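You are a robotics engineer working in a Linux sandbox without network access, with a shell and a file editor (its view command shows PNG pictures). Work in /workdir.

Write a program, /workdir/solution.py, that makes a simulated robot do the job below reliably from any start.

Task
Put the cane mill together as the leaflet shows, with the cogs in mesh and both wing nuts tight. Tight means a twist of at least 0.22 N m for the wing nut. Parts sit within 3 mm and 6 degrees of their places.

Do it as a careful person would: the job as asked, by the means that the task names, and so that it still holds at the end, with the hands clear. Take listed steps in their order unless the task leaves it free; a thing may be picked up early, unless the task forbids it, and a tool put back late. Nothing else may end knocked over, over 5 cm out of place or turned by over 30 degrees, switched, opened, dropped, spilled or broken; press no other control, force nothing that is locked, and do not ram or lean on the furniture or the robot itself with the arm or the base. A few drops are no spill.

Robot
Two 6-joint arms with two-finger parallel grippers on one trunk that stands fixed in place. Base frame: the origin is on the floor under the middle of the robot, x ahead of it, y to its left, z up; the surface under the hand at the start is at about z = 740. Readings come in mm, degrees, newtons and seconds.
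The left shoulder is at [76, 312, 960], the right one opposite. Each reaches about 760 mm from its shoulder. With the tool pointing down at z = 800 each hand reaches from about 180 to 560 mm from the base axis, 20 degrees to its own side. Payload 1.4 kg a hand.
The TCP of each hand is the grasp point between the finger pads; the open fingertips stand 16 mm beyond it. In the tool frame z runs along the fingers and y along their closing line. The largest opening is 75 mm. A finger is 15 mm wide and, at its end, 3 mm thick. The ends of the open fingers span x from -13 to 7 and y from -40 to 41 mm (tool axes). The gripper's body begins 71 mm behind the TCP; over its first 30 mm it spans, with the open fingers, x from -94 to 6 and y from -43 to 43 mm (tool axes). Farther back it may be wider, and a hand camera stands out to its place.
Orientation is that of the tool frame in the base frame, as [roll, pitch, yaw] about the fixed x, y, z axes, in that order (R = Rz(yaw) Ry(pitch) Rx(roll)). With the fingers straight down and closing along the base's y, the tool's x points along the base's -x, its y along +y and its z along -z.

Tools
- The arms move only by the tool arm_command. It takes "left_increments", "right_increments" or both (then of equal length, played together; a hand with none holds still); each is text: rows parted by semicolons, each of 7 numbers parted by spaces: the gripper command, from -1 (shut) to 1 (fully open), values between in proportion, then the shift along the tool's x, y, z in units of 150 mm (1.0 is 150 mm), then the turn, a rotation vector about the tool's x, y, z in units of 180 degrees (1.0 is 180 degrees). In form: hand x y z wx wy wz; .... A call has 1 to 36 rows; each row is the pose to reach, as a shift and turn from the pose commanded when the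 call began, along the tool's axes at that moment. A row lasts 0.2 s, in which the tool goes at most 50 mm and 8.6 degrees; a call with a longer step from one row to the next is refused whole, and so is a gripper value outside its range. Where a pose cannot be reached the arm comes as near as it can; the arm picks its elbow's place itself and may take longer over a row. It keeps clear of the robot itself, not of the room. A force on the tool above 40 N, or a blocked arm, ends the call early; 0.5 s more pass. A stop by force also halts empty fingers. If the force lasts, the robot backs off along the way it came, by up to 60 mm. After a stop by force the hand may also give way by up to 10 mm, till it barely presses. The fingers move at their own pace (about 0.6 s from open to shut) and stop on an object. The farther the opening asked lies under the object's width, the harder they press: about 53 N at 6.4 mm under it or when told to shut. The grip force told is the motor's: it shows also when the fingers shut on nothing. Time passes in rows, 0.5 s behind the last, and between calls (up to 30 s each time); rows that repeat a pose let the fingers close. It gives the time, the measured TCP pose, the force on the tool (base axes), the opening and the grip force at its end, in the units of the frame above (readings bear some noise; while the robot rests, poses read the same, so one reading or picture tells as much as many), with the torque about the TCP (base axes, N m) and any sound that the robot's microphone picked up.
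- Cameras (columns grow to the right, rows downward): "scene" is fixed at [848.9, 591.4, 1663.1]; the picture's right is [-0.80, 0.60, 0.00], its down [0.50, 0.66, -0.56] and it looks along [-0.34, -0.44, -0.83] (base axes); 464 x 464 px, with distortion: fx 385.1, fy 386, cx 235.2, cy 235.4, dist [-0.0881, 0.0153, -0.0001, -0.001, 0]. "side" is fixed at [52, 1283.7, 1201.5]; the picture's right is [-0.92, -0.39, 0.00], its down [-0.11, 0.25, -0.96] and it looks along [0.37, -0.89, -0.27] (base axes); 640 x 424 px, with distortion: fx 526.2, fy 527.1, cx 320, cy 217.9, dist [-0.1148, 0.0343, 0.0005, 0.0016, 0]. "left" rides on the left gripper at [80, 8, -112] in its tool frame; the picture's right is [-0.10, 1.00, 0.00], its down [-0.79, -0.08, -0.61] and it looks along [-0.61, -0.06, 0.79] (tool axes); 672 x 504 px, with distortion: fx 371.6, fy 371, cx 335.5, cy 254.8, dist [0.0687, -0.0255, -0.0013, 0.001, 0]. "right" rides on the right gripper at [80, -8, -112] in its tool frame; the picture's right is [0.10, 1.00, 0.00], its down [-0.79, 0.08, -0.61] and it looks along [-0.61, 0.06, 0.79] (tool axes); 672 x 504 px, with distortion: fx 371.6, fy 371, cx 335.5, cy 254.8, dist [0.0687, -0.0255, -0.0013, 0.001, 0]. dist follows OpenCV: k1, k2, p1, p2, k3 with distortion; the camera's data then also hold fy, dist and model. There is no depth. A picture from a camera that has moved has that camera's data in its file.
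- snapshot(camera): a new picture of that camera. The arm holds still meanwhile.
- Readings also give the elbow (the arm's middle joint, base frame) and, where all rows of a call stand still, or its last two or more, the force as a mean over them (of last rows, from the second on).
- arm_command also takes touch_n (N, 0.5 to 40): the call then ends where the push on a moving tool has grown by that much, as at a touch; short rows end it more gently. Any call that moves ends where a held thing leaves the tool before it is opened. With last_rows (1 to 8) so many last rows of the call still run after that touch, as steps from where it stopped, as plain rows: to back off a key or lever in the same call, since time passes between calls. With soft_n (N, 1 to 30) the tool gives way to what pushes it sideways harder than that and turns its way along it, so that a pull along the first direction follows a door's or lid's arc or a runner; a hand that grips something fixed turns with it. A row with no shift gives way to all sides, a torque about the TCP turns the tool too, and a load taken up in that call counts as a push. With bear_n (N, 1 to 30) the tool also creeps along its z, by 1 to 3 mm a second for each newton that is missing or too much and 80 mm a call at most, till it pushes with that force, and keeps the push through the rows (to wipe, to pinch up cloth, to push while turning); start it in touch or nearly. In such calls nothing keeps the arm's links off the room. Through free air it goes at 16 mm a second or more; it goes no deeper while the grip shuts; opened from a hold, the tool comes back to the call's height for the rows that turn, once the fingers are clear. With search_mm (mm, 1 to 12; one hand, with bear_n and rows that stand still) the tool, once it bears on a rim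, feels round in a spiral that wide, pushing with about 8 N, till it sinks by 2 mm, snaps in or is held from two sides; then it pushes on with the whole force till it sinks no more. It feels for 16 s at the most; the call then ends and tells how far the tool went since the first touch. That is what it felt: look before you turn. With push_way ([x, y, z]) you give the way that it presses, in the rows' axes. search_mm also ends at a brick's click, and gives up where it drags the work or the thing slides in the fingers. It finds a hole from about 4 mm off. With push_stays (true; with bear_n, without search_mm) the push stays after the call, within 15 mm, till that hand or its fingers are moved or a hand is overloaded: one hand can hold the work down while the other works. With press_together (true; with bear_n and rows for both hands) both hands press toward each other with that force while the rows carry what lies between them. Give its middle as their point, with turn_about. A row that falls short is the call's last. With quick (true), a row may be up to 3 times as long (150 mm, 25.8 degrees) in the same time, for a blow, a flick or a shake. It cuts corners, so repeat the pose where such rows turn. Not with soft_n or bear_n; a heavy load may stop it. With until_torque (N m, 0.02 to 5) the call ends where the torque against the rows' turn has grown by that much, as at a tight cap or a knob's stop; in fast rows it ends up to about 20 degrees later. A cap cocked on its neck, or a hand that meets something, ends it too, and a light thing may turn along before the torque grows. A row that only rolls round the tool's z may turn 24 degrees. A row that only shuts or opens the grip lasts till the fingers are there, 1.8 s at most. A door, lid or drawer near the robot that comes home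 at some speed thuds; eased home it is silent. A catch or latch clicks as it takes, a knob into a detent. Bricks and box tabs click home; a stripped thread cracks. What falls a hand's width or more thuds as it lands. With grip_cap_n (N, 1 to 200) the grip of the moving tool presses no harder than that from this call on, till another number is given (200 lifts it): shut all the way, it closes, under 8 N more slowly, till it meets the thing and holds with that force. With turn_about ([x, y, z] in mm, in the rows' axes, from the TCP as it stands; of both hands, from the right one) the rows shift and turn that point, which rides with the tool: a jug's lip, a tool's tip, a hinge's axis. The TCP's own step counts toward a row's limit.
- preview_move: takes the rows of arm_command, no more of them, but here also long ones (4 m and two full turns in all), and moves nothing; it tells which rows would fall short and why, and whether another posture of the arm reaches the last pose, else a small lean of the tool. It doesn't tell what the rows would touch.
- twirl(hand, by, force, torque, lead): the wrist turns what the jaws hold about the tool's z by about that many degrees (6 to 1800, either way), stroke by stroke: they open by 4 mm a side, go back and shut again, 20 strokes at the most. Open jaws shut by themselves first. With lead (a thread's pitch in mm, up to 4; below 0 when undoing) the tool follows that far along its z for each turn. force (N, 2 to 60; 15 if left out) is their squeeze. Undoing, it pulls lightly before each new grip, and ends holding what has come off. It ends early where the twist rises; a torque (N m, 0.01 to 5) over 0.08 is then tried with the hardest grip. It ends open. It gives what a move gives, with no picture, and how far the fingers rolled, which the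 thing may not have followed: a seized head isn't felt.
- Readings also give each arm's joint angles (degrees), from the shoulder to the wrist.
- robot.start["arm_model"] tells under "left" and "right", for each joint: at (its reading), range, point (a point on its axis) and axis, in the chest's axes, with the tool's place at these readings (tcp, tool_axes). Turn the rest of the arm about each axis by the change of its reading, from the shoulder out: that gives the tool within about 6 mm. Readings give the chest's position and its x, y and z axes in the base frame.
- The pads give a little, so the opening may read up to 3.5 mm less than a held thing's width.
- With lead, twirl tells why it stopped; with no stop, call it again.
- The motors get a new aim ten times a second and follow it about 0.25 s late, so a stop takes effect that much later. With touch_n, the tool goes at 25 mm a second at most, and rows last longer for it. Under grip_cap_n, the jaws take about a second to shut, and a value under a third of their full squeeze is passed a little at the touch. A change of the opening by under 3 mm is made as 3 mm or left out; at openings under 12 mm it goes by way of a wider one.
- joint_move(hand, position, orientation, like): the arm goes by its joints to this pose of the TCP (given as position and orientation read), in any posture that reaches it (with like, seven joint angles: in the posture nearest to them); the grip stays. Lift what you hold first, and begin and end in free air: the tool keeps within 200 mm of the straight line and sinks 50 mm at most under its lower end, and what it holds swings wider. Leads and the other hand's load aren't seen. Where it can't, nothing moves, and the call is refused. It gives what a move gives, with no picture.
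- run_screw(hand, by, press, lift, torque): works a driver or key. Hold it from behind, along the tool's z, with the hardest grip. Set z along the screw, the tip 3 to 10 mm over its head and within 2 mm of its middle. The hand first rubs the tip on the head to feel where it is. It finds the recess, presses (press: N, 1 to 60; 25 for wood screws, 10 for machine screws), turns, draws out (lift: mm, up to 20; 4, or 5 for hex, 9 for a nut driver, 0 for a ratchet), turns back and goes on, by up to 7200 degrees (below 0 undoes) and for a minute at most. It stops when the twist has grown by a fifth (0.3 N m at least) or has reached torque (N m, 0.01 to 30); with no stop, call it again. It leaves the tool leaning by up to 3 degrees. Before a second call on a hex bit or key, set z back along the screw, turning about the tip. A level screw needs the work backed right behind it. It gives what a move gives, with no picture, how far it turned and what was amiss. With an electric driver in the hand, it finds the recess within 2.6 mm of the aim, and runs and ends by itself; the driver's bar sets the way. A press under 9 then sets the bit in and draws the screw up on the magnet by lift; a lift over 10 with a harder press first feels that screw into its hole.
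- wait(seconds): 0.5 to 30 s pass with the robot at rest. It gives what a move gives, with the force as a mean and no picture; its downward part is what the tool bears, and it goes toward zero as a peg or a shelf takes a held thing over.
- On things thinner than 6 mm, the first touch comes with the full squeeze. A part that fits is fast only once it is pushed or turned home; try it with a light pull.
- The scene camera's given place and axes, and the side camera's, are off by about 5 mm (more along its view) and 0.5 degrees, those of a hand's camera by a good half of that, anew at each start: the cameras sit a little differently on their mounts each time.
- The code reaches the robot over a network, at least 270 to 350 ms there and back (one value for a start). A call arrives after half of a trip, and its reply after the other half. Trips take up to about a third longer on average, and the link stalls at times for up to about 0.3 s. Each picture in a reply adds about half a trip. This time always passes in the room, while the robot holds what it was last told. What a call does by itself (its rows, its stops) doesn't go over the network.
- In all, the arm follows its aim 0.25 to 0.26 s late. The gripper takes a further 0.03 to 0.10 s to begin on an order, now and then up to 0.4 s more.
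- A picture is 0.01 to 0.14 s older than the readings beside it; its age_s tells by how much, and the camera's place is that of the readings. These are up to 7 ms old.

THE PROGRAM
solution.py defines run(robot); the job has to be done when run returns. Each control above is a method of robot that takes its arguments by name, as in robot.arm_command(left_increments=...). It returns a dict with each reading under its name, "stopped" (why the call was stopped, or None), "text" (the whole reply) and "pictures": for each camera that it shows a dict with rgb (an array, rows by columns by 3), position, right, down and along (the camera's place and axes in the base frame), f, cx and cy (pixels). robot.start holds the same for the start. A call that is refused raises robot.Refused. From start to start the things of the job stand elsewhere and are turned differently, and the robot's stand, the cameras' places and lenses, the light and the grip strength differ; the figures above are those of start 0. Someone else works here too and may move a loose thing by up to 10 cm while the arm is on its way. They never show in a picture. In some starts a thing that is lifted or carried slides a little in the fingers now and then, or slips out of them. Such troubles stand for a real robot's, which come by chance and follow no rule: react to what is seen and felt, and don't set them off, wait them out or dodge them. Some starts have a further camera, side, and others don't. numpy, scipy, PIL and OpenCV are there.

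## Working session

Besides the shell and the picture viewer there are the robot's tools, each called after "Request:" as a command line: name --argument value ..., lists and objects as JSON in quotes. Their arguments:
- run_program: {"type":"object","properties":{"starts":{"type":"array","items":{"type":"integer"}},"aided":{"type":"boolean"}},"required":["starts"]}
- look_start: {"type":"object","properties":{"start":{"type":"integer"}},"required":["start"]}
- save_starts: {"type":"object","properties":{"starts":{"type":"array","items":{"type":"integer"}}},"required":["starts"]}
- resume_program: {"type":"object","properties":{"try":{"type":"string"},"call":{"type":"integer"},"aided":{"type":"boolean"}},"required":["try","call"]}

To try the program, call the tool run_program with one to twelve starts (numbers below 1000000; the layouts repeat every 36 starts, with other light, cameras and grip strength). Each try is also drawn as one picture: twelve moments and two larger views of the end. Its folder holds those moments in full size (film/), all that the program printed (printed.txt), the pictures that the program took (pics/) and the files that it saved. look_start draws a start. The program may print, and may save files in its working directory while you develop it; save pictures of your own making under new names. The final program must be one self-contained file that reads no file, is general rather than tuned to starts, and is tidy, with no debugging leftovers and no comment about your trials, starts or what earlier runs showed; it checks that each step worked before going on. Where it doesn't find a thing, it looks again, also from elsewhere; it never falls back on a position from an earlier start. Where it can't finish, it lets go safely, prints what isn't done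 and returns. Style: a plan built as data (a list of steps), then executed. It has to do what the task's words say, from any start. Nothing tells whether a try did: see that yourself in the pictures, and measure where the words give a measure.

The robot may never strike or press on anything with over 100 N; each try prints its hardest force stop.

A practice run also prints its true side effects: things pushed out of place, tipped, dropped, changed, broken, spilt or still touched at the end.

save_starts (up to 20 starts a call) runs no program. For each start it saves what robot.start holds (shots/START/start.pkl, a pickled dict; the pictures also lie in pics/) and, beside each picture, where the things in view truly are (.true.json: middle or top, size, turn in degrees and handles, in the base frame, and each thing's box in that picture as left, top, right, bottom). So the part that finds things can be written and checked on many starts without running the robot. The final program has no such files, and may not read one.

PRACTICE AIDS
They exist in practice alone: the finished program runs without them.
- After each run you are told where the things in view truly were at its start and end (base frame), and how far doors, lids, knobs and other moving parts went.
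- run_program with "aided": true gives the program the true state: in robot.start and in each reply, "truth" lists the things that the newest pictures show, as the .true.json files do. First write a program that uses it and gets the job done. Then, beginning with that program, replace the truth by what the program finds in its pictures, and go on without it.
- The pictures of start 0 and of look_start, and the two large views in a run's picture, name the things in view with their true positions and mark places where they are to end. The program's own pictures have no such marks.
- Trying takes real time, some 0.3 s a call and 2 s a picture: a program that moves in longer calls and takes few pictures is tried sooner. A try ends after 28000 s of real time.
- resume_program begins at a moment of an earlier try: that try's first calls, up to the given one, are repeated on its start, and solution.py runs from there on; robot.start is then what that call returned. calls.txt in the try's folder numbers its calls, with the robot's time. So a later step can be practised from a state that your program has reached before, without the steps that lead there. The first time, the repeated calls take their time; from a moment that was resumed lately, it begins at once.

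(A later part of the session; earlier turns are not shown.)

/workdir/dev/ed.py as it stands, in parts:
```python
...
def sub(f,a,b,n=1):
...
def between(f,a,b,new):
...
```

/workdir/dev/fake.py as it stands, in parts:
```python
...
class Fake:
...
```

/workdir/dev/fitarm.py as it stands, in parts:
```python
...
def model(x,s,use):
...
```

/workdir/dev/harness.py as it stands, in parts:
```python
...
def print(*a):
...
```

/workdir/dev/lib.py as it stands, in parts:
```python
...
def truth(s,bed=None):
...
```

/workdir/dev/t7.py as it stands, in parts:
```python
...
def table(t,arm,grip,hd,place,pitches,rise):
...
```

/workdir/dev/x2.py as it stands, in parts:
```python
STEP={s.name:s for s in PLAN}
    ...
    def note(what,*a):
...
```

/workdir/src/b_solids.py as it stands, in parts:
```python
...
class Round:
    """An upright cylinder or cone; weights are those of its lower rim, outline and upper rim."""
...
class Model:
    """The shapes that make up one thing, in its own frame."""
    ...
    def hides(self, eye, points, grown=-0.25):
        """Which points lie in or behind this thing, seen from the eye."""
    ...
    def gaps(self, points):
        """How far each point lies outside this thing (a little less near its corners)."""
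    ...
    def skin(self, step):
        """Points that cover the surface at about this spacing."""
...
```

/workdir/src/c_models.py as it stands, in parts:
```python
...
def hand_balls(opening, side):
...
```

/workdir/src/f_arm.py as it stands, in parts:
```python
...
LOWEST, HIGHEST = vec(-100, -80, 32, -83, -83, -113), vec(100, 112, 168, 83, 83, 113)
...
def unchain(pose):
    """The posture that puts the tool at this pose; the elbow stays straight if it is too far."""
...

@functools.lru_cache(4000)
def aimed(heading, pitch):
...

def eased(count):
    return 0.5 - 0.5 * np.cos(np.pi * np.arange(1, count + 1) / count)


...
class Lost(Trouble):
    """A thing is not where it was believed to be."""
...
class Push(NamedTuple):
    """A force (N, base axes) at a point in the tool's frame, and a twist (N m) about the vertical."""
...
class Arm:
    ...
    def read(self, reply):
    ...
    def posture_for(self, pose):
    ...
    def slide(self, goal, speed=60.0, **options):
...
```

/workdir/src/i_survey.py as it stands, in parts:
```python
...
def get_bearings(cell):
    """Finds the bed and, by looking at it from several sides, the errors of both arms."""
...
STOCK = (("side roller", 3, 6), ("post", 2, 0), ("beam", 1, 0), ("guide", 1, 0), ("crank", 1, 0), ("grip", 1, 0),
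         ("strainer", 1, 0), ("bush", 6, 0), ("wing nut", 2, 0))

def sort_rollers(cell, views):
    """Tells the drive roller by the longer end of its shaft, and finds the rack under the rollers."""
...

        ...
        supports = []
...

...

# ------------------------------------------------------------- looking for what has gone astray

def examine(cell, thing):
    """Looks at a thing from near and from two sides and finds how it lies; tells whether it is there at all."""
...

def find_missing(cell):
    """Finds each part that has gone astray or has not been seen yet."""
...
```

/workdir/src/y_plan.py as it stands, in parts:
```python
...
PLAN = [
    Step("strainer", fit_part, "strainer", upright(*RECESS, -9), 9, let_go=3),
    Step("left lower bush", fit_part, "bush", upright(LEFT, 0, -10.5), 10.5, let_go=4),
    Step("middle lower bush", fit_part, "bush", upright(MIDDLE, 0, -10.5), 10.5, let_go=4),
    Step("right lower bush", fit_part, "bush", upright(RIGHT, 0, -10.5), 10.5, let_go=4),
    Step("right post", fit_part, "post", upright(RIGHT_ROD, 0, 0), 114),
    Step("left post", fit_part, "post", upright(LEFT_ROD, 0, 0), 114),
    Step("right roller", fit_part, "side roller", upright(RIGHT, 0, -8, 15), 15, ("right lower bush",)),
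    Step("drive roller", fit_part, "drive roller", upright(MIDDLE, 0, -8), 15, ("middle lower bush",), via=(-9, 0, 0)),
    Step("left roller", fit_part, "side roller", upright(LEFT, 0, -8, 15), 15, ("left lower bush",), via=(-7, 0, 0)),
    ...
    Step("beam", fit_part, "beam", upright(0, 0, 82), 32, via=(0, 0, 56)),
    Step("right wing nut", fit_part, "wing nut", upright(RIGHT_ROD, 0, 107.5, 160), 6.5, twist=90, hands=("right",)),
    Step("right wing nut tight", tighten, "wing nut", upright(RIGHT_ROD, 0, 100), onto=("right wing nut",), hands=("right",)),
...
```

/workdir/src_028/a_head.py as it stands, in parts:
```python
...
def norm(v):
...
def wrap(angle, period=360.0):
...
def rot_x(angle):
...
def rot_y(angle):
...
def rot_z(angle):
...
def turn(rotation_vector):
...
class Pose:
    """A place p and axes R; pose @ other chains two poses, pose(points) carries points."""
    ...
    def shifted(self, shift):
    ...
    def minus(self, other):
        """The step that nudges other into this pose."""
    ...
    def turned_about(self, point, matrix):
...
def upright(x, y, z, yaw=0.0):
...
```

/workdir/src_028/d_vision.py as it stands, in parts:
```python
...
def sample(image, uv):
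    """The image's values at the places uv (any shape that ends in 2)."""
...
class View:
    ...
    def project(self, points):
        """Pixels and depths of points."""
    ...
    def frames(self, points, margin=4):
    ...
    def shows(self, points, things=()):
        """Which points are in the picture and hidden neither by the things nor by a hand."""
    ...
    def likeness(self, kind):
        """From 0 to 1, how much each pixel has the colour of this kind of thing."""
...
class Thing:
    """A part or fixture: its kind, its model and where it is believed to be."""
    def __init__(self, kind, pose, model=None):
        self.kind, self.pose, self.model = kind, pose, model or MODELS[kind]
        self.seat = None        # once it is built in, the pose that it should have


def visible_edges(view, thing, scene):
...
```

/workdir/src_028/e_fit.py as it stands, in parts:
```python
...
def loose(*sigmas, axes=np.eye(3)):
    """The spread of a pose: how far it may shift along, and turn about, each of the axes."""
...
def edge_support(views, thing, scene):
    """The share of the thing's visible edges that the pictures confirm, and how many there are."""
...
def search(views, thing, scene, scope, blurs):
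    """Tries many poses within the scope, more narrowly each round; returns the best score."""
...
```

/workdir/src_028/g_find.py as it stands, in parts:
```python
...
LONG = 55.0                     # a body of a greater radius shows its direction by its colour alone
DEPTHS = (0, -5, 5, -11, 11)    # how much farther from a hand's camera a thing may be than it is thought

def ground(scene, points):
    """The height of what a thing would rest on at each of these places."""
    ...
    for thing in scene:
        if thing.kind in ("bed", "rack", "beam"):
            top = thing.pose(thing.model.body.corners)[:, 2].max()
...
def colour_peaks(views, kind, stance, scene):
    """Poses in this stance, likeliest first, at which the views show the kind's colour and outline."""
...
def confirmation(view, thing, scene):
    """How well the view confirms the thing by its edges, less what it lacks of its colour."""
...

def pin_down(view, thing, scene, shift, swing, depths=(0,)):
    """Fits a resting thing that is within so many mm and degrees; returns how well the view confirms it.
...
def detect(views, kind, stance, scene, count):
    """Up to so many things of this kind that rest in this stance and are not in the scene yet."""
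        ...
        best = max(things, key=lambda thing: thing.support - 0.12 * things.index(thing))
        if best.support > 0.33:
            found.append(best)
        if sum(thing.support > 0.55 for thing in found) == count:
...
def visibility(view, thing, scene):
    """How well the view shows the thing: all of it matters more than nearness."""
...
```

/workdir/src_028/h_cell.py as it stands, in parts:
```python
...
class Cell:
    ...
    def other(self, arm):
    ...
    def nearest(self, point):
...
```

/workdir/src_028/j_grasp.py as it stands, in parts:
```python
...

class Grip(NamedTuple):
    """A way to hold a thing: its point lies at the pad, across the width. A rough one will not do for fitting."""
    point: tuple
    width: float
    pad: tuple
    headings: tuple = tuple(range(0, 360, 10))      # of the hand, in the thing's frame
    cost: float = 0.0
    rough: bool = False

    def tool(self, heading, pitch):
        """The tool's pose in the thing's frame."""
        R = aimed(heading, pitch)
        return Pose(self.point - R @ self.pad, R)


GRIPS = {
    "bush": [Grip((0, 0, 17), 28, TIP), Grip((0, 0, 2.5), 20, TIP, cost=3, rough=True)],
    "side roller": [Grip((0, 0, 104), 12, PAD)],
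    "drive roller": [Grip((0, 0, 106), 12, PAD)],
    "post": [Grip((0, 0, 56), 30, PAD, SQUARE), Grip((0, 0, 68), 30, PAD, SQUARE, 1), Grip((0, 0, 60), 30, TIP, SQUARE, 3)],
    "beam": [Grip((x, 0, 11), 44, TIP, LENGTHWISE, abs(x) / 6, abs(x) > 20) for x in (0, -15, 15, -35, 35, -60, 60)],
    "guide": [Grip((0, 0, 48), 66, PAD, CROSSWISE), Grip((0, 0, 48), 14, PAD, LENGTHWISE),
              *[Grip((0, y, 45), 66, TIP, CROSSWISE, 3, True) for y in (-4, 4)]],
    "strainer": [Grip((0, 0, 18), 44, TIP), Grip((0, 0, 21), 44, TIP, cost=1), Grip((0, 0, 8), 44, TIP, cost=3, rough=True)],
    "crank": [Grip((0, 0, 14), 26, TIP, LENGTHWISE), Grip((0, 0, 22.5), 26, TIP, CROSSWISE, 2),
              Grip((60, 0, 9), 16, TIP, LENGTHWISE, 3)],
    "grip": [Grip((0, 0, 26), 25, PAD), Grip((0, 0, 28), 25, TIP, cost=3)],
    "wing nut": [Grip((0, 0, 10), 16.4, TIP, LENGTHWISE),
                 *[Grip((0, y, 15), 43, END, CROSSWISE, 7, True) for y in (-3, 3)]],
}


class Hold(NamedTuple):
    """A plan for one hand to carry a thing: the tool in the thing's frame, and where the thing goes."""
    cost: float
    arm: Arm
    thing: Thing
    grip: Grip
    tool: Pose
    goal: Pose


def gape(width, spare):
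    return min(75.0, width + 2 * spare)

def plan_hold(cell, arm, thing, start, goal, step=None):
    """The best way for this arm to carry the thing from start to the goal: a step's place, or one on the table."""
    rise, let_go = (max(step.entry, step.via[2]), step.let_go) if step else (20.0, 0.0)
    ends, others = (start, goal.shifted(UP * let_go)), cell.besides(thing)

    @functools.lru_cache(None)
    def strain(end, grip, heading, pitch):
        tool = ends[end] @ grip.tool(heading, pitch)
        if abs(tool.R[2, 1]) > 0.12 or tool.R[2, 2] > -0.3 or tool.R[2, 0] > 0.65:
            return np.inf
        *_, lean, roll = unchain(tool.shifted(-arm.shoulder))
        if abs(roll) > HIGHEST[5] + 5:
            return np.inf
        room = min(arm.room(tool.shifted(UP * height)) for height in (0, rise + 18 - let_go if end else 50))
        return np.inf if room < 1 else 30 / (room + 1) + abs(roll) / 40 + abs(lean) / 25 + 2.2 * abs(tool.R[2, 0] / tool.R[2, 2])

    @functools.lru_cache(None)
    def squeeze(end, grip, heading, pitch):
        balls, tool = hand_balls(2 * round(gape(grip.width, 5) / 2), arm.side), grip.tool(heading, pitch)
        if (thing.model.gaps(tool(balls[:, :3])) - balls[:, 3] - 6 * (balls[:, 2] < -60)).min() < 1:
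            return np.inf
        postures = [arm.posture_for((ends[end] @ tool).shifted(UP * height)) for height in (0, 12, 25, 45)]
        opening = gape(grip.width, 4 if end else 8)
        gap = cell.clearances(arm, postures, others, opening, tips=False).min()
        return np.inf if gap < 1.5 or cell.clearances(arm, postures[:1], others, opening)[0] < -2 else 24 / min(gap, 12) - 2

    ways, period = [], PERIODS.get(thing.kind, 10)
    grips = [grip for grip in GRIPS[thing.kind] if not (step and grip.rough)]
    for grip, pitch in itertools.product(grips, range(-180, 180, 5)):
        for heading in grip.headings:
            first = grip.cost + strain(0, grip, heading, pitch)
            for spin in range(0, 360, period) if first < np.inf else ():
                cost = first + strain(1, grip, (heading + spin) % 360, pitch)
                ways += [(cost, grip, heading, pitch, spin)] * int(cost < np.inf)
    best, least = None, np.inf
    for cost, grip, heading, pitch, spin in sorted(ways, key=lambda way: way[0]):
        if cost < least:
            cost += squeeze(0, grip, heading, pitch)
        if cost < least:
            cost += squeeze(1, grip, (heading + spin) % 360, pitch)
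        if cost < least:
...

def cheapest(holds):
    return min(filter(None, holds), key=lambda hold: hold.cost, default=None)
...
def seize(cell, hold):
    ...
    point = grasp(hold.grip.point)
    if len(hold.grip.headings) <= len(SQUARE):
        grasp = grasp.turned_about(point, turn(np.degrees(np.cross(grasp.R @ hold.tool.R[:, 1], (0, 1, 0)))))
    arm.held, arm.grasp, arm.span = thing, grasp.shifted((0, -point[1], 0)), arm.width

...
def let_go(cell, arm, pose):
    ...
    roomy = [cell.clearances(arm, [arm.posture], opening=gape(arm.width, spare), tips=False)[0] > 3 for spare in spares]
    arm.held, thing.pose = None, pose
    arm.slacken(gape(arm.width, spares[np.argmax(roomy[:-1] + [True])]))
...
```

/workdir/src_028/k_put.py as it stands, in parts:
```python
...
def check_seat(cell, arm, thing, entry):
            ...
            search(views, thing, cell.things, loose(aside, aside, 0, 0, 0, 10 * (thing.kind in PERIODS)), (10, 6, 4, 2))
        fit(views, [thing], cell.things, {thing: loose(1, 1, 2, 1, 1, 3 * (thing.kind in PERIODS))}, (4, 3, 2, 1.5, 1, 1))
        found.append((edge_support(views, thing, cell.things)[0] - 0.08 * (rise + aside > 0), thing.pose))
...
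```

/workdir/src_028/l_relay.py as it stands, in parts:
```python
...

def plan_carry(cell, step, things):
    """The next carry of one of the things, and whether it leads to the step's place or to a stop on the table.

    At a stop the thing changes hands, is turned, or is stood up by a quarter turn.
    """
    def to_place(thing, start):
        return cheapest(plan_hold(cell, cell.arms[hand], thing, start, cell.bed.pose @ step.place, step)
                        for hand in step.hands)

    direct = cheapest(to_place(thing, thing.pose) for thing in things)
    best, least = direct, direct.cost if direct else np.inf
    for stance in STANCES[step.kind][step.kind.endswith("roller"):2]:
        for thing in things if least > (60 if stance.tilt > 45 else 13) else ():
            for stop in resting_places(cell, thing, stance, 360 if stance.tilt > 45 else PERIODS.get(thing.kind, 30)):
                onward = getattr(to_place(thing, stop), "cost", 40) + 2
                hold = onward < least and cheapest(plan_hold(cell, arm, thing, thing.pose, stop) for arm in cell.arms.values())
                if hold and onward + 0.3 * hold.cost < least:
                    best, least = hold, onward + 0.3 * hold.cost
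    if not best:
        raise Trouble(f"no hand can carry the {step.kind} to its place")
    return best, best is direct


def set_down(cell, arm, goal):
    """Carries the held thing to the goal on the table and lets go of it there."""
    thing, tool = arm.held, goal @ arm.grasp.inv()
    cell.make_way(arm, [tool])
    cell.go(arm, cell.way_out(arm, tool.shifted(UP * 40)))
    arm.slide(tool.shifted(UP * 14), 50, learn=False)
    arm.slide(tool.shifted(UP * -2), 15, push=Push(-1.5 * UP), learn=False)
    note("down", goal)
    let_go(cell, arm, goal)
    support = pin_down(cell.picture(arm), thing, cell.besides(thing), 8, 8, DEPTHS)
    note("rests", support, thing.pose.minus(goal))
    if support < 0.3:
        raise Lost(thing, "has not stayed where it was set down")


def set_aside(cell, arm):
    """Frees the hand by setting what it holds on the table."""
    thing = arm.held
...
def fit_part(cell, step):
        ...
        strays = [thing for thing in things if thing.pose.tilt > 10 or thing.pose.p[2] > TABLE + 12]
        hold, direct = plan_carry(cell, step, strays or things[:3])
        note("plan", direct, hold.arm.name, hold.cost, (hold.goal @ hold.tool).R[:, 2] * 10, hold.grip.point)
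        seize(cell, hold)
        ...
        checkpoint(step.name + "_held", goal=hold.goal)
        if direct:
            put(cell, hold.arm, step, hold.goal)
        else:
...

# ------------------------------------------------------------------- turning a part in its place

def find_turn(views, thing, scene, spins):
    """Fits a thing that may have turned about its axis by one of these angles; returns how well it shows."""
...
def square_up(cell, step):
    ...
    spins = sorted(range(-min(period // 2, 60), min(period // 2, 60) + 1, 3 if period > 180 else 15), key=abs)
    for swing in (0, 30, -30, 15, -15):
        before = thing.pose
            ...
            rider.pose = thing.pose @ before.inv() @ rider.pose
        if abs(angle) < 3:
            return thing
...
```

```bash
cd /workdir/dev; python3 - <<'E'
from ed import *
f='src/y_plan.py'
s=open(f).read()
s=s.replace('upright(*RECESS, -9), 9, let_go=3','upright(*RECESS, -9.8), 9.8, let_go=4').replace('0, -8, 15), 15','0, -7.2, 15), 14.7').replace('0, -8), 15','0, -7.2), 14.7')
open(f,'w').write(s)

f='src/d_vision.py'
sub(f,'''        self.seat = None        # once it is built in, the pose that it should have
''','''        self.seat = None        # once it is built in, the pose that it should have
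        self.haunts = []        # while it is carried, the poses that it comes from and goes to
''')

f='src/g_find.py'
sub(f,'DEPTHS = (0,','GROUNDS = ("bed", "rack", "beam")\nDEPTHS = (0,')
sub(f,'if thing.kind in ("bed", "rack", "beam"):','if thing.kind in GROUNDS:')
sub(f,'def pin_down(','''def overlap(view, thing, scene):
    """From 0 to 1, how exactly the thing's outline holds a patch of its colour that no other thing explains."""
    eye, steps = view.pose.p, np.linspace(-1.3, 1.3, 40) * thing.model.radius
    rays = thing.pose(thing.model.middle) - eye + np.array([(x, y, 0) for x in steps for y in steps]) @ view.pose.R.T
    back, beyond = thing.pose.inv(), eye + 1.6 * rays
    inside = thing.model.hides(back(eye), back(beyond), 0)
    rivals = [other for other in scene if other.kind not in GROUNDS or COLOURS[other.kind] == COLOURS[thing.kind]]
    counts = view.shows(eye + 0.92 * rays, scene) & view.frames(beyond)
    for rival in rivals:
        counts &= ~rival.model.hides(rival.pose.inv()(eye), rival.pose.inv()(beyond), 1.0)
    colour = sample(view.likeness(thing.kind), view.project(beyond)[0])
    return colour[inside & counts].sum() / max(np.maximum(colour, inside)[counts].sum(), 0.3 * inside.sum(), 1)


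def clash(thing, scene):
    """The share of the thing's body that lies within other things."""
    points = thing.pose(thing.model.paint)
    return np.any([other.model.gaps(other.pose.inv()(points)) < -1 for other in scene], 0).mean()


def pin_down(''')
sub(f,'''        if best.support > 0.33:
''','''        best.support -= clash(best, others)
        if best.support > 0.33:
''')

f='src/i_survey.py'
between(f,'def sort_rollers','# ------------------------------------------------------------- looking for','''def find_rack(rollers):
    """The rack in which the rollers stand in a row."""
    places = np.array([roller.pose.p[:2] for roller in rollers])
    along = np.linalg.svd(places - places.mean(0))[2][0]
    return Thing("rack", upright(*places.mean(0), TABLE, np.degrees(np.arctan2(*along[::-1]))))


def find_drive(cell, views):
    """Tells the drive roller by the longer end of its shaft."""
    end = Model(Round(5.5, 118, 145, weights=(0, 1, 0)))

    def length(roller):
        supports = []
        for view in sorted(views, key=lambda view: -visibility(view, Thing("end", roller.pose, end), cell.things))[:3]:
            thing = Thing("side roller", roller.pose)
            pin_down(view, thing, cell.besides(roller), 6, 15)
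            thing = Thing("end", thing.pose, end)
            fit([view], [thing], [], {thing: loose(1, 1, 0, 0, 0, 0)}, (2, 1.5, 1))
            supports.append(edge_support([view], thing, [])[0])
        return np.mean(supports)

    drive = max(cell.loose("side roller"), key=length)
    drive.kind, drive.model = "drive roller", MODELS["drive roller"]
    return drive


def find_square(cell, roller):
    """Finds how the square end of the drive roller is turned, which its teeth leave open."""
    top, others, spins = roller.pose((0, 0, 110)), cell.besides(roller), (0, 30, -30)
    supports = np.zeros(len(spins))
    for count, swing in enumerate((-25, 20, -5, 45)):
        view = cell.face(cell.nearest(top), top, 180, 25, swing + cell.dice.uniform(-8, 8))
        seen = Thing(roller.kind, roller.pose)
        pin_down(view, seen, others, 5, 8, DEPTHS[:3])
        for k, spin in enumerate(spins):
            square = Thing("square", seen.pose @ upright(0, 0, 0, spin), Model(SQUARE_END))
            fit([view], [square], others, {square: loose(1, 1, 1.5, 0, 0, 3)}, (4, 3, 2, 1.5, 1, 1))
            supports[k] += edge_support([view], square, others)[0]
        note("square end", tuple(supports), seen.pose.minus(roller.pose))
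        if count and np.diff(np.sort(supports))[-1] > 0.2:
            break
    roller.pose = roller.pose @ upright(0, 0, 0, spins[supports.argmax()] + seen.pose.minus(roller.pose)[5])


def survey(cell):
    """Finds the bed and all the parts, looking from more places while any is missing."""
    views = get_bearings(cell)
    cell.things += [Thing("leaflet", pose) for pose in colour_peaks(views, "leaflet", Pose(), cell.things)[:1]]
    for kind, count, foot in STOCK:
        cell.things += detect(views, kind, upright(0, 0, foot), cell.things, count)
        cell.missing += [Thing(kind, None) for _ in range(count - len(cell.loose(kind)))]
        if kind == "side roller":
            find_missing(cell)
            cell.things.append(find_rack(cell.loose(kind)))
    find_missing(cell)
    find_square(cell, find_drive(cell, views))


''')
between(f,'def examine(cell','def find_missing','''def find_lie(views, thing, scene):
    """Finds in which stance, or how askew, a thing lies about its place; returns how well the views show it."""
    body, second, known = thing.model.body, views[1].pose, thing.pose
    middle, starts, found = known(body.middle), [(known, 0, 0), (known, 12, 1)], []
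    for stance in STANCES[thing.kind]:
        for spin in range(0, PERIODS.get(thing.kind, 30) if abs(stance.R[2, 2]) > 0.99 else 360, 30):
            pose = upright(0, 0, ground(scene, middle[None])[0], spin) @ stance
            starts += [(pose.shifted((middle - pose(body.middle)) * (1, 1, 0)), 12, askew) for askew in (0, 1)]
    for start, shift, askew in starts:
        thing.pose, views[1].pose = start, second
        if shift:
            search(views, thing, scene, loose(shift, shift, 4 + 8 * askew, 12 * askew, 12 * askew, 15), (10, 6, 4, 2))
        fit(views, [thing], scene, {thing: loose(3, 3, 3, *[1 + 6 * askew] * 2, 6), views[1]: loose(2, 2, 2, 0, 0, 0)},
            (6, 4, 3, 2, 1.5, 1, 1))
        support = np.mean([confirmation(view, thing, scene) for view in views]) - clash(thing, scene) * (shift > 0)
        outline = np.mean([overlap(view, thing, scene) for view in views])
        found.append((support + 0.6 * outline - 0.06 * askew + 0.03 * (shift == 0), support, thing.pose, outline))
    _, support, thing.pose, outline = max(found, key=lambda result: result[0])
    note("examined", thing.kind, tuple([support, outline]), thing.pose.p, thing.pose.tilt, thing.pose.R[:, 2], *[(f[1], f[3], round(f[2].tilt)) for f in sorted(found, key=lambda f: -f[0])[1:5]])
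    return support


def examine(cell, thing):
    """Looks at a thing from near and from two sides and finds how it lies; tells whether it is there at all."""
    middle = thing.pose(thing.model.body.middle)
    views = [cell.face(cell.nearest(middle), middle, 170 + thing.model.radius, pitch, swing + cell.dice.uniform(-15, 15))
             for pitch, swing in ((5, -30), (25, 30))]
    return find_lie(views, thing, cell.besides(thing)) > 0.33


def candidates(cell, lost):
    """Things that may be the lost one: where it last was or may have dropped into, round about, all over the table."""
    near, views, refuted = (lost.pose or cell.bed.pose).p[:2], [], []
    for pose in lost.haunts or [lost.pose] * bool(lost.pose):
        if norm(pose.p[:2] - near) < 30:
            yield Thing(lost.kind, pose)
    spots = sorted(itertools.product((380, 640), (-430, -150, 150, 430)), key=lambda spot: norm(spot - near))
    for spot in [near, (near + lost.haunts[0].p[:2]) / 2 if lost.haunts else near, *spots, *spots]:
        point = vec(*spot, TABLE)
        views.append(cell.face(cell.nearest(point), point, 330, 5, cell.dice.uniform(-40, 40)))
        found = [thing for stance in STANCES[lost.kind]
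                 for thing in detect(views[-2:], lost.kind, stance, cell.things + refuted, 1)]
        note("sought", point, *[(thing.support, *thing.pose.p, thing.pose.tilt) for thing in found])
        for thing in sorted(found, key=lambda thing: -thing.support):
            if not clash(thing, [cell.bed] + refuted):
                refuted.append(Thing(thing.kind, thing.pose))
                yield thing


''')

f='src/j_grasp.py'
between(f,'class Grip(NamedTuple)','class Hold(','''class Grip(NamedTuple):
    """A way to hold a thing: its point lies at the pad, across the width. A rough one will not do for fitting."""
    point: tuple
    width: float
    pad: tuple
    headings: tuple = tuple(range(0, 360, 10))      # of the hand, in the thing's frame
    cost: float = 0.0
    rough: bool = False
    bank: float = 0.0                               # at 90 degrees, the fingers close along the thing's axis

    def tool(self, heading, pitch):
        """The tool's pose in the thing's frame."""
        R = aimed(heading, pitch, self.bank)
        return Pose(self.point - R @ self.pad, R)


def end_to_end(length, pad=TIP):
    """The grips on both ends of a thing that lies on its side."""
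    return [Grip((0, 0, length / 2), length, pad, cost=4, rough=True, bank=bank) for bank in (-90, 90)]


GRIPS = {
    "bush": [Grip((0, 0, 17), 28, TIP), Grip((0, 0, 14.5), 28, TIP, cost=2, rough=True),
             Grip((0, 0, 3), 19.5, TIP, cost=3, rough=True), *end_to_end(19)],
    "side roller": [Grip((0, 0, 104), 12, PAD), Grip((0, 0, 48), 44, TIP, cost=3, rough=True)],
    "drive roller": [Grip((0, 0, 106), 12, PAD), Grip((0, 0, 48), 44, TIP, cost=3, rough=True)],
    "post": [Grip((0, 0, 56), 30, PAD, SQUARE), Grip((0, 0, 68), 30, PAD, SQUARE, 1), Grip((0, 0, 60), 30, TIP, SQUARE, 3),
             Grip((0, 0, 41), 30, TIP, SQUARE, 3, True)],
    "beam": [Grip((x, 0, 11), 44, TIP, LENGTHWISE, abs(x) / 6, abs(x) > 20) for x in (0, -15, 15, -35, 35, -60, 60)],
    "guide": [Grip((0, 0, 48), 66, PAD, CROSSWISE), Grip((0, 0, 48), 14, PAD, LENGTHWISE),
              *[Grip((0, y, 45), 66, TIP, CROSSWISE, 3, True) for y in (-3, 3)], *end_to_end(62, END)],
    "strainer": [Grip((0, 0, 18), 44, TIP), Grip((0, 0, 21), 44, TIP, cost=1), Grip((0, 0, 8), 44, TIP, cost=3, rough=True),
                 *end_to_end(24, (0, 0, 22))],
    "crank": [Grip((0, 0, 14), 26, TIP, LENGTHWISE), Grip((0, 0, 22.5), 26, TIP, CROSSWISE, 2),
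              Grip((60, 0, 9), 15.4, TIP, LENGTHWISE, 3), Grip((0, 0, 20), 26, END, CROSSWISE, 4, True), *end_to_end(23)],
    "grip": [Grip((0, 0, 26), 25, PAD), Grip((0, 0, 28), 25, TIP, cost=3), *end_to_end(46)],
    "wing nut": [Grip((0, 0, 10), 16.4, TIP, LENGTHWISE), *end_to_end(11, END),
                 *[Grip((0, y, 15), 43, END, CROSSWISE, 7, True) for y in (-3, 0, 3)]],
}


''')
between(f,'def plan_hold(','def cheapest(','''def plan_hold(cell, arm, thing, start, goal, step=None):
    """The best way for this arm to carry the thing from start to the goal: a step's place, or one on the table.

    A thing that has to be tipped on the way to the table may be let go while it still leans.
    """
    rise, let_go = (max(step.entry, step.via[2]), step.let_go) if step else (20.0, 0.0)
    ends, others = (start, goal.shifted(UP * let_go)), cell.besides(thing)

    @functools.lru_cache(None)
    def strain(end, grip, heading, pitch):
        R = ends[end].R @ aimed(heading, pitch, grip.bank)
        if abs(R[2, 1]) > (0.12 if end else 0.45) or R[2, 2] > -0.3 or R[2, 0] > 0.65:
            return np.inf
        tool = ends[end] @ grip.tool(heading, pitch)
        *_, lean, roll = unchain(tool.shifted(-arm.shoulder))
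        if abs(roll) > HIGHEST[5] + 5:
            return np.inf
        room = min(arm.room(tool.shifted(UP * height)) for height in (0, rise + 18 - let_go if end else 50))
        awkward = abs(roll) / 40 + abs(lean) / 25 + 2.2 * abs(R[2, 0] / R[2, 2]) + 20 * abs(R[2, 1])
        return np.inf if room < 1 else 30 / (room + 1) + awkward

    @functools.lru_cache(None)
    def squeeze(end, grip, heading, pitch):
        tool, own = grip.tool(heading, pitch), hand_balls(2 * round(gape(grip.width, 5 if end else 8) / 2), arm.side)
        for height in (0,) if end else (0, 6, 12):
            points = tool(own[:, :3]) + height * start.R[2]
            if (thing.model.gaps(points) - own[:, 3] - 6 * (own[:, 2] < -60)).min() < 1:
                return np.inf
        postures = [arm.posture_for((ends[end] @ tool).shifted(UP * height)) for height in (0, 12, 25, 45)]
        opening = gape(grip.width, 4 if end else 8)
        gap = cell.clearances(arm, postures, others, opening, tips=False).min()
        return np.inf if gap < 1.5 or cell.clearances(arm, postures[:1], others, opening)[0] < -2 else 24 / min(gap, 12) - 2

    slack = 0 if step or abs(start.tilt - goal.tilt) < 30 else LEANS.get(thing.kind, 0)
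    ways, spins = [], range(0, 360, PERIODS.get(thing.kind, 10))
    for grip in [grip for grip in GRIPS[thing.kind] if not (step and grip.rough)]:
        for heading, pitch in itertools.product(grip.headings, [0] if grip.bank else range(-180, 180, 5)):
            first = grip.cost + strain(0, grip, heading, pitch)
            for spin, lean in itertools.product(spins, {0, slack, -slack}) if first < np.inf else ():
                cost = first + strain(1, grip, (heading + spin) % 360, pitch + lean) + 3 * bool(lean)
                ways += [(cost, grip, heading, pitch, spin, lean)] * int(cost < np.inf and not (lean and grip.bank))
    best, least = None, np.inf
    for cost, grip, heading, pitch, spin, lean in sorted(ways, key=lambda way: way[0]):
        if cost < least:
            cost += squeeze(0, grip, heading, pitch)
        if cost < least:
            cost += squeeze(1, grip, (heading + spin) % 360, pitch + lean)
        if cost < least:
            tool = grip.tool(heading, pitch)
            best, least = Hold(cost, arm, thing, grip, tool, goal @ grip.tool(heading + spin, pitch + lean) @ tool.inv()), cost
    return best


''')
sub(f,'''    arm.held, arm.grasp, arm.span = thing,''','''    thing.haunts = [thing.pose, hold.goal]
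    arm.held, arm.grasp, arm.span = thing,''')
sub(f,'arm.held, thing.pose = None, pose','arm.held, thing.pose, thing.haunts = None, pose, []')
sub(f,'if len(hold.grip.headings) <= len(SQUARE):','if len(hold.grip.headings) <= len(SQUARE) or hold.grip.bank:')
f='src/f_arm.py'
between(f,'@functools.lru_cache(4000)','def eased','''@functools.lru_cache(8000)
def aimed(heading, pitch, bank=0):
    """The tool's axes with the fingers leaning by pitch toward the heading; without bank, they close level."""
    return rot_z(heading) @ rot_x(bank) @ rot_y(-pitch) @ np.diag([-1.0, 1, -1])


''')

f='src/l_relay.py'
between(f,'def plan_carry(','def set_aside(','''def plan_carry(cell, step, things):
    """The next carry of one of the things, and whether it leads to the step's place or to a stop on the table.

    At a stop the thing changes hands, is turned, or is stood up by a quarter turn.
    """
    @functools.lru_cache(None)
    def stops(thing, lying):
        period = 360 if lying else PERIODS.get(thing.kind, 30) * (not thing.kind.endswith("roller"))
        return [pose for stance in STANCES[thing.kind][lying:][:1] for pose in resting_places(cell, thing, stance, period)]

    @functools.lru_cache(None)
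    def onward(thing, start, count):
        """The best first carry from this pose by way of so many stops at the most, at the cost of the whole way."""
        if not count:
            return cheapest(plan_hold(cell, cell.arms[hand], thing, start, cell.bed.pose @ step.place, step)
                            for hand in step.hands)
        best = onward(thing, start, count - 1)
        if not best or best.cost > (30 if start.tilt > 45 else 13):
            for stop in stops(thing, False) + stops(thing, start.tilt > 45 and start is thing.pose):
                rest = onward(thing, stop, count - 1)
                if rest and (not best or rest.cost + 4 < best.cost):
                    hold = cheapest(plan_hold(cell, arm, thing, start, stop) for arm in cell.arms.values())
                    weight = 0.3 if start.tilt < 45 else 0.8
                    best = cheapest([best, hold and hold._replace(cost=rest.cost + 2 + weight * hold.cost, final=False)])
        return best

    for count in range(4):
        best = cheapest(onward(thing, thing.pose, count) for thing in things)
        if best and (best.cost < 13 or count > 1 or count and best.cost < 40):
            return best
    raise Lost(things[0], "lies so that no hand can carry it")


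def set_down(cell, arm, goal):
    """Carries the held thing to the goal on the table and lets go of it there."""
    thing = arm.held
    goal = goal.shifted(UP * (TABLE - goal(thing.model.corners)[:, 2].min()))
    tool = goal @ arm.grasp.inv()
    cell.make_way(arm, [tool])
    cell.go(arm, cell.way_out(arm, tool.shifted(UP * 40)))
    arm.slide(tool.shifted(UP * 14), 50, learn=False)
    arm.slide(tool.shifted(UP * -2), 15, push=Push(-1.5 * UP), learn=False)
    note("down", goal)
    let_go(cell, arm, goal)
    if goal.tilt > 3:
        rests = examine(cell, thing)
    else:
        rests = pin_down(cell.picture(arm), thing, cell.besides(thing), 8, 8, DEPTHS) > 0.3
    note("rests", rests, thing.pose.minus(goal))
    if not rests:
        raise Lost(thing, "has not stayed where it was set down")


''')
sub(f,'hold, direct = plan_carry(cell, step, strays or things[:3])','hold = plan_carry(cell, step, strays or things[:3])')
sub(f,'note("plan", direct,','note("plan", hold.final,')
sub(f,'        if direct:\n            put(','        if hold.final:\n            put(')
sub(f,'''

# ------------------------------------------------------------------- turning a part''','''

def fit_crank(cell, step):
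    """Builds in the crank, turned as the square end of the drive roller stands."""
    roller = cell.built[step.onto[0]]
    find_square(cell, roller)
    spin = upright(0, 0, 0, wrap(roller.pose.yaw - cell.bed.pose.yaw, 90))
    roller.seat = Pose(roller.seat.p, rot_z(roller.pose.yaw))
    return fit_part(cell, step._replace(place=step.place @ spin))


# ------------------------------------------------------------------- turning a part''')
sub(f,'for swing in (0, 30, -30, 15, -15):','for count, swing in enumerate((0, 30, -30, 15, -15, 0)):')
sub(f,'if abs(angle) < 3:','if abs(angle) < (3 if step.kind == "post" else 1.4 + 0.6 * count):')
f='src/j_grasp.py'
sub(f,'''    goal: Pose

''','''    goal: Pose
    final: bool = True      # not to a stop on the way

''')
f='src/k_put.py'
sub(f,'loose(1, 1, 2, 1, 1, 3 * (thing.kind in PERIODS))','loose(1, 1, 2, 2, 2, 3 * (thing.kind in PERIODS))')
E
cat > t10.py <<'E'
"""planner dry run for strays: t10.py 'step,step' n [seed]"""
from fake import *
import time
exec(open('x2.py').read())
rng=np.random.default_rng(int(sys.argv[3]) if len(sys.argv)>3 else 0)
for name in sys.argv[1].split(','):
  for si,st in enumerate(STANCES[STEP[name].kind]):
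    if si==0:continue
    for n in range(int(sys.argv[2])):
        s=int(rng.integers(36));c=Cell(Fake(s));c.bed=Thing('bed',upright(520,40,774,-90));c.things=[c.bed]+truth(s)+[Thing('wing nut',upright(330,-250-60*k,740,s*37+50*k)) for k in (0,1)];o=[];t0=time.time()
        try:
          for step in PLAN:
            if step.work not in(fit_part,fit_crank):continue
            t=c.loose(step.kind)[0]
            if step.name==name:break
            t.seat=t.pose=c.bed.pose@step.place
        except IndexError:continue
        home=t.pose.p[:2]
        for _ in range(200):
            u=rng.uniform()**2;p=home*(1-u)+u*vec(520,40)+rng.normal(0,30,2);t.pose=upright(*p,740,rng.uniform(0,360))@st
            if min(x.model.gaps(x.pose.inv()(t.pose(t.model.skin(5)))).min() for x in c.besides(t))>0:break
        gap=min(x.model.gaps(x.pose.inv()(t.pose(t.model.skin(5)))).min() for x in c.besides(t))
        o.append('%s gap%.0f'%(t.pose.p[:2].round(),gap))
        for _ in range(6):
            try:h=plan_carry(c,step,[t])
            except Trouble:o.append('NONE');break
            z=(t.pose@h.tool).R;y=(h.goal@h.tool).R;hd=lambda R:np.degrees(np.arctan2(-R[0,1],R[1,1]));pi=lambda R:np.degrees(np.arcsin(-R[2,0]))
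            o.append('g%s%s p%.0f>%.0f h%.0f>%.0f c%.0f %s'%(GRIPS[t.kind].index(h.grip),h.arm.name[0],pi(z),pi(y),hd(z),hd(y),h.cost,'DONE' if h.final else 'T%.0f'%h.goal.tilt))
            if h.final:break
            g=h.goal;S=min(STANCES[t.kind],key=lambda S:abs(S.tilt-g.tilt)+100*(t.kind=='bush' and 60<S.tilt<80))
            if abs(S.tilt-g.tilt)>3:
                ax=np.cross(UP,g.R[:,2]);g=g.turned_about(g(t.model.middle),turn(ax/norm(ax)*(S.tilt-g.tilt)));g=g.shifted(UP*(740-g(t.model.corners)[:,2].min()))
            t.pose=g
        print(name,'T%.0f'%st.tilt,s,'%.0fs'%(time.time()-t0),' | '.join(o),flush=True)
E
(timeout 560 python3 t10.py 'left lower bush,left upper bush' 3 > /tmp/a.txt 2>&1 &); timeout 560 python3 t10.py 'right post,right roller,drive roller,guide,grip' 4; cat /tmp/a.txt
```

```text
right post T90 30 8s [487. 474.] gap9 | g3l p-5>-5 h131>-30 c24 T90 | g0r p-40>50 h150>-0 c12 DONE
right post T90 22 7s [508. 420.] gap4 | g2l p35>35 h10>-120 c25 T90 | g0l p-30>60 h-120>-0 c14 DONE
right post T90 0 8s [452. 368.] gap12 | g3l p20>20 h-40>-120 c25 T90 | g0l p-30>60 h-120>-0 c14 DONE
right post T90 4 10s [491. 445.] gap8 | g2l p-0>-0 h107>-30 c22 T90 | g0r p-40>50 h150>-0 c12 DONE
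right roller T84 25 1s [340. 256.] gap4 | g0r p44>-40 h19>145 c16 DONE
right roller T84 8 0s [384. 242.] gap3 | g0l p-39>45 h132>-25 c12 DONE
right roller T84 3 0s [279. 264.] gap8 | g0l p-39>45 h138>-25 c13 DONE
right roller T84 2 1s [376. 208.] gap4 | g0l p-14>70 h-80>-25 c16 DONE
drive roller T84 0 10s [472. 278.] gap4 | g0l p19>19 h-38>59 c23 T84 | g0l p-34>50 h-121>-20 c11 DONE
drive roller T84 11 9s [416. 193.] gap5 | g0r p19>19 h9>59 c24 T84 | g0l p-19>65 h-119>-10 c14 DONE
drive roller T84 34 8s [451. 300.] gap4 | g0l p6>6 h33>-91 c22 T84 | g0l p-14>70 h-89>-10 c14 DONE
drive roller T84 16 16s [568. 145.] gap2 | NONE
guide T90 26 7s [ 661. -263.] gap19 | g3r p50>-40 h-17>150 c27 T0 | g0l p40>40 h-30>-0 c11 DONE
guide T90 28 56s [ 661. -356.] gap53 | g3r p30>30 h27>60 c37 T90 | g3r p50>-40 h60>150 c26 T0 | g0l p40>40 h-30>-0 c11 DONE
guide T90 3 67s [ 691. -223.] gap30 | NONE
guide T90 16 67s [ 657. -221.] gap5 | NONE
guide T90 21 51s [ 721. -421.] gap52 | g5r p60>-30 h35>150 c46 T90 | g3r p50>-40 h60>150 c26 T0 | g0l p40>40 h-30>-0 c11 DONE
guide T90 23 7s [ 597. -158.] gap14 | g1r p50>-40 h70>150 c25 T0 | g0r p40>40 h60>-0 c11 DONE
guide T90 35 7s [ 593. -352.] gap41 | g1r p50>-40 h29>150 c22 T0 | g0r p40>40 h60>-0 c11 DONE
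guide T90 15 53s [ 609. -381.] gap77 | g5r p50>-40 h-63>150 c43 T90 | g3r p50>-40 h60>150 c26 T0 | g0l p40>40 h-30>-0 c11 DONE
grip T87 34 1s [ 503. -449.] gap215 | g1r p-22>65 h54>30 c19 DONE
grip T87 0 1s [ 477. -304.] gap142 | g0r p-37>50 h116>30 c14 DONE
grip T87 2 1s [426.  12.] gap12 | g1r p47>-40 h-3>-90 c18 DONE
grip T87 30 1s [ 570. -125.] gap10 | g1r p46>-40 h16>-90 c22 DONE
left lower bush T90 30 15s [518. 332.] gap11 | g3l p10>-0 h23>-60 c21 T90 | g0l p-40>50 h-150>-10 c12 DONE
left lower bush T90 22 17s [363. 330.] gap23 | g3l p-20>-0 h41>-60 c22 T90 | g0l p-40>50 h-150>-10 c12 DONE
left lower bush T90 0 15s [464. 282.] gap12 | g0l p-20>50 h45>-40 c21 T20 | g0l p15>15 h-40>-20 c4 DONE
left lower bush T67 19 118s [519. 248.] gap1 | NONE
left lower bush T67 2 1s [388. 334.] gap30 | g0l p52>-15 h34>-140 c26 DONE
left lower bush T67 33 1s [405. 314.] gap10 | g0l p-22>45 h82>-20 c8 DONE
left lower bush T180 25 35s [426. 338.] gap29 | g2l p-40>30 h126>-120 c32 T110 | g0l p-35>55 h-120>-10 c13 DONE
left lower bush T180 22 31s [385. 353.] gap17 | g2l p-40>30 h99>-120 c29 T110 | g0l p-35>55 h-120>-10 c13 DONE
left lower bush T180 32 152s [468. 368.] gap10 | g2l p40>-30 h9>-120 c32 T110 | g0l p0>-0 h-120>-30 c17 T90 | g0r p-40>50 h150>20 c12 DONE
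```

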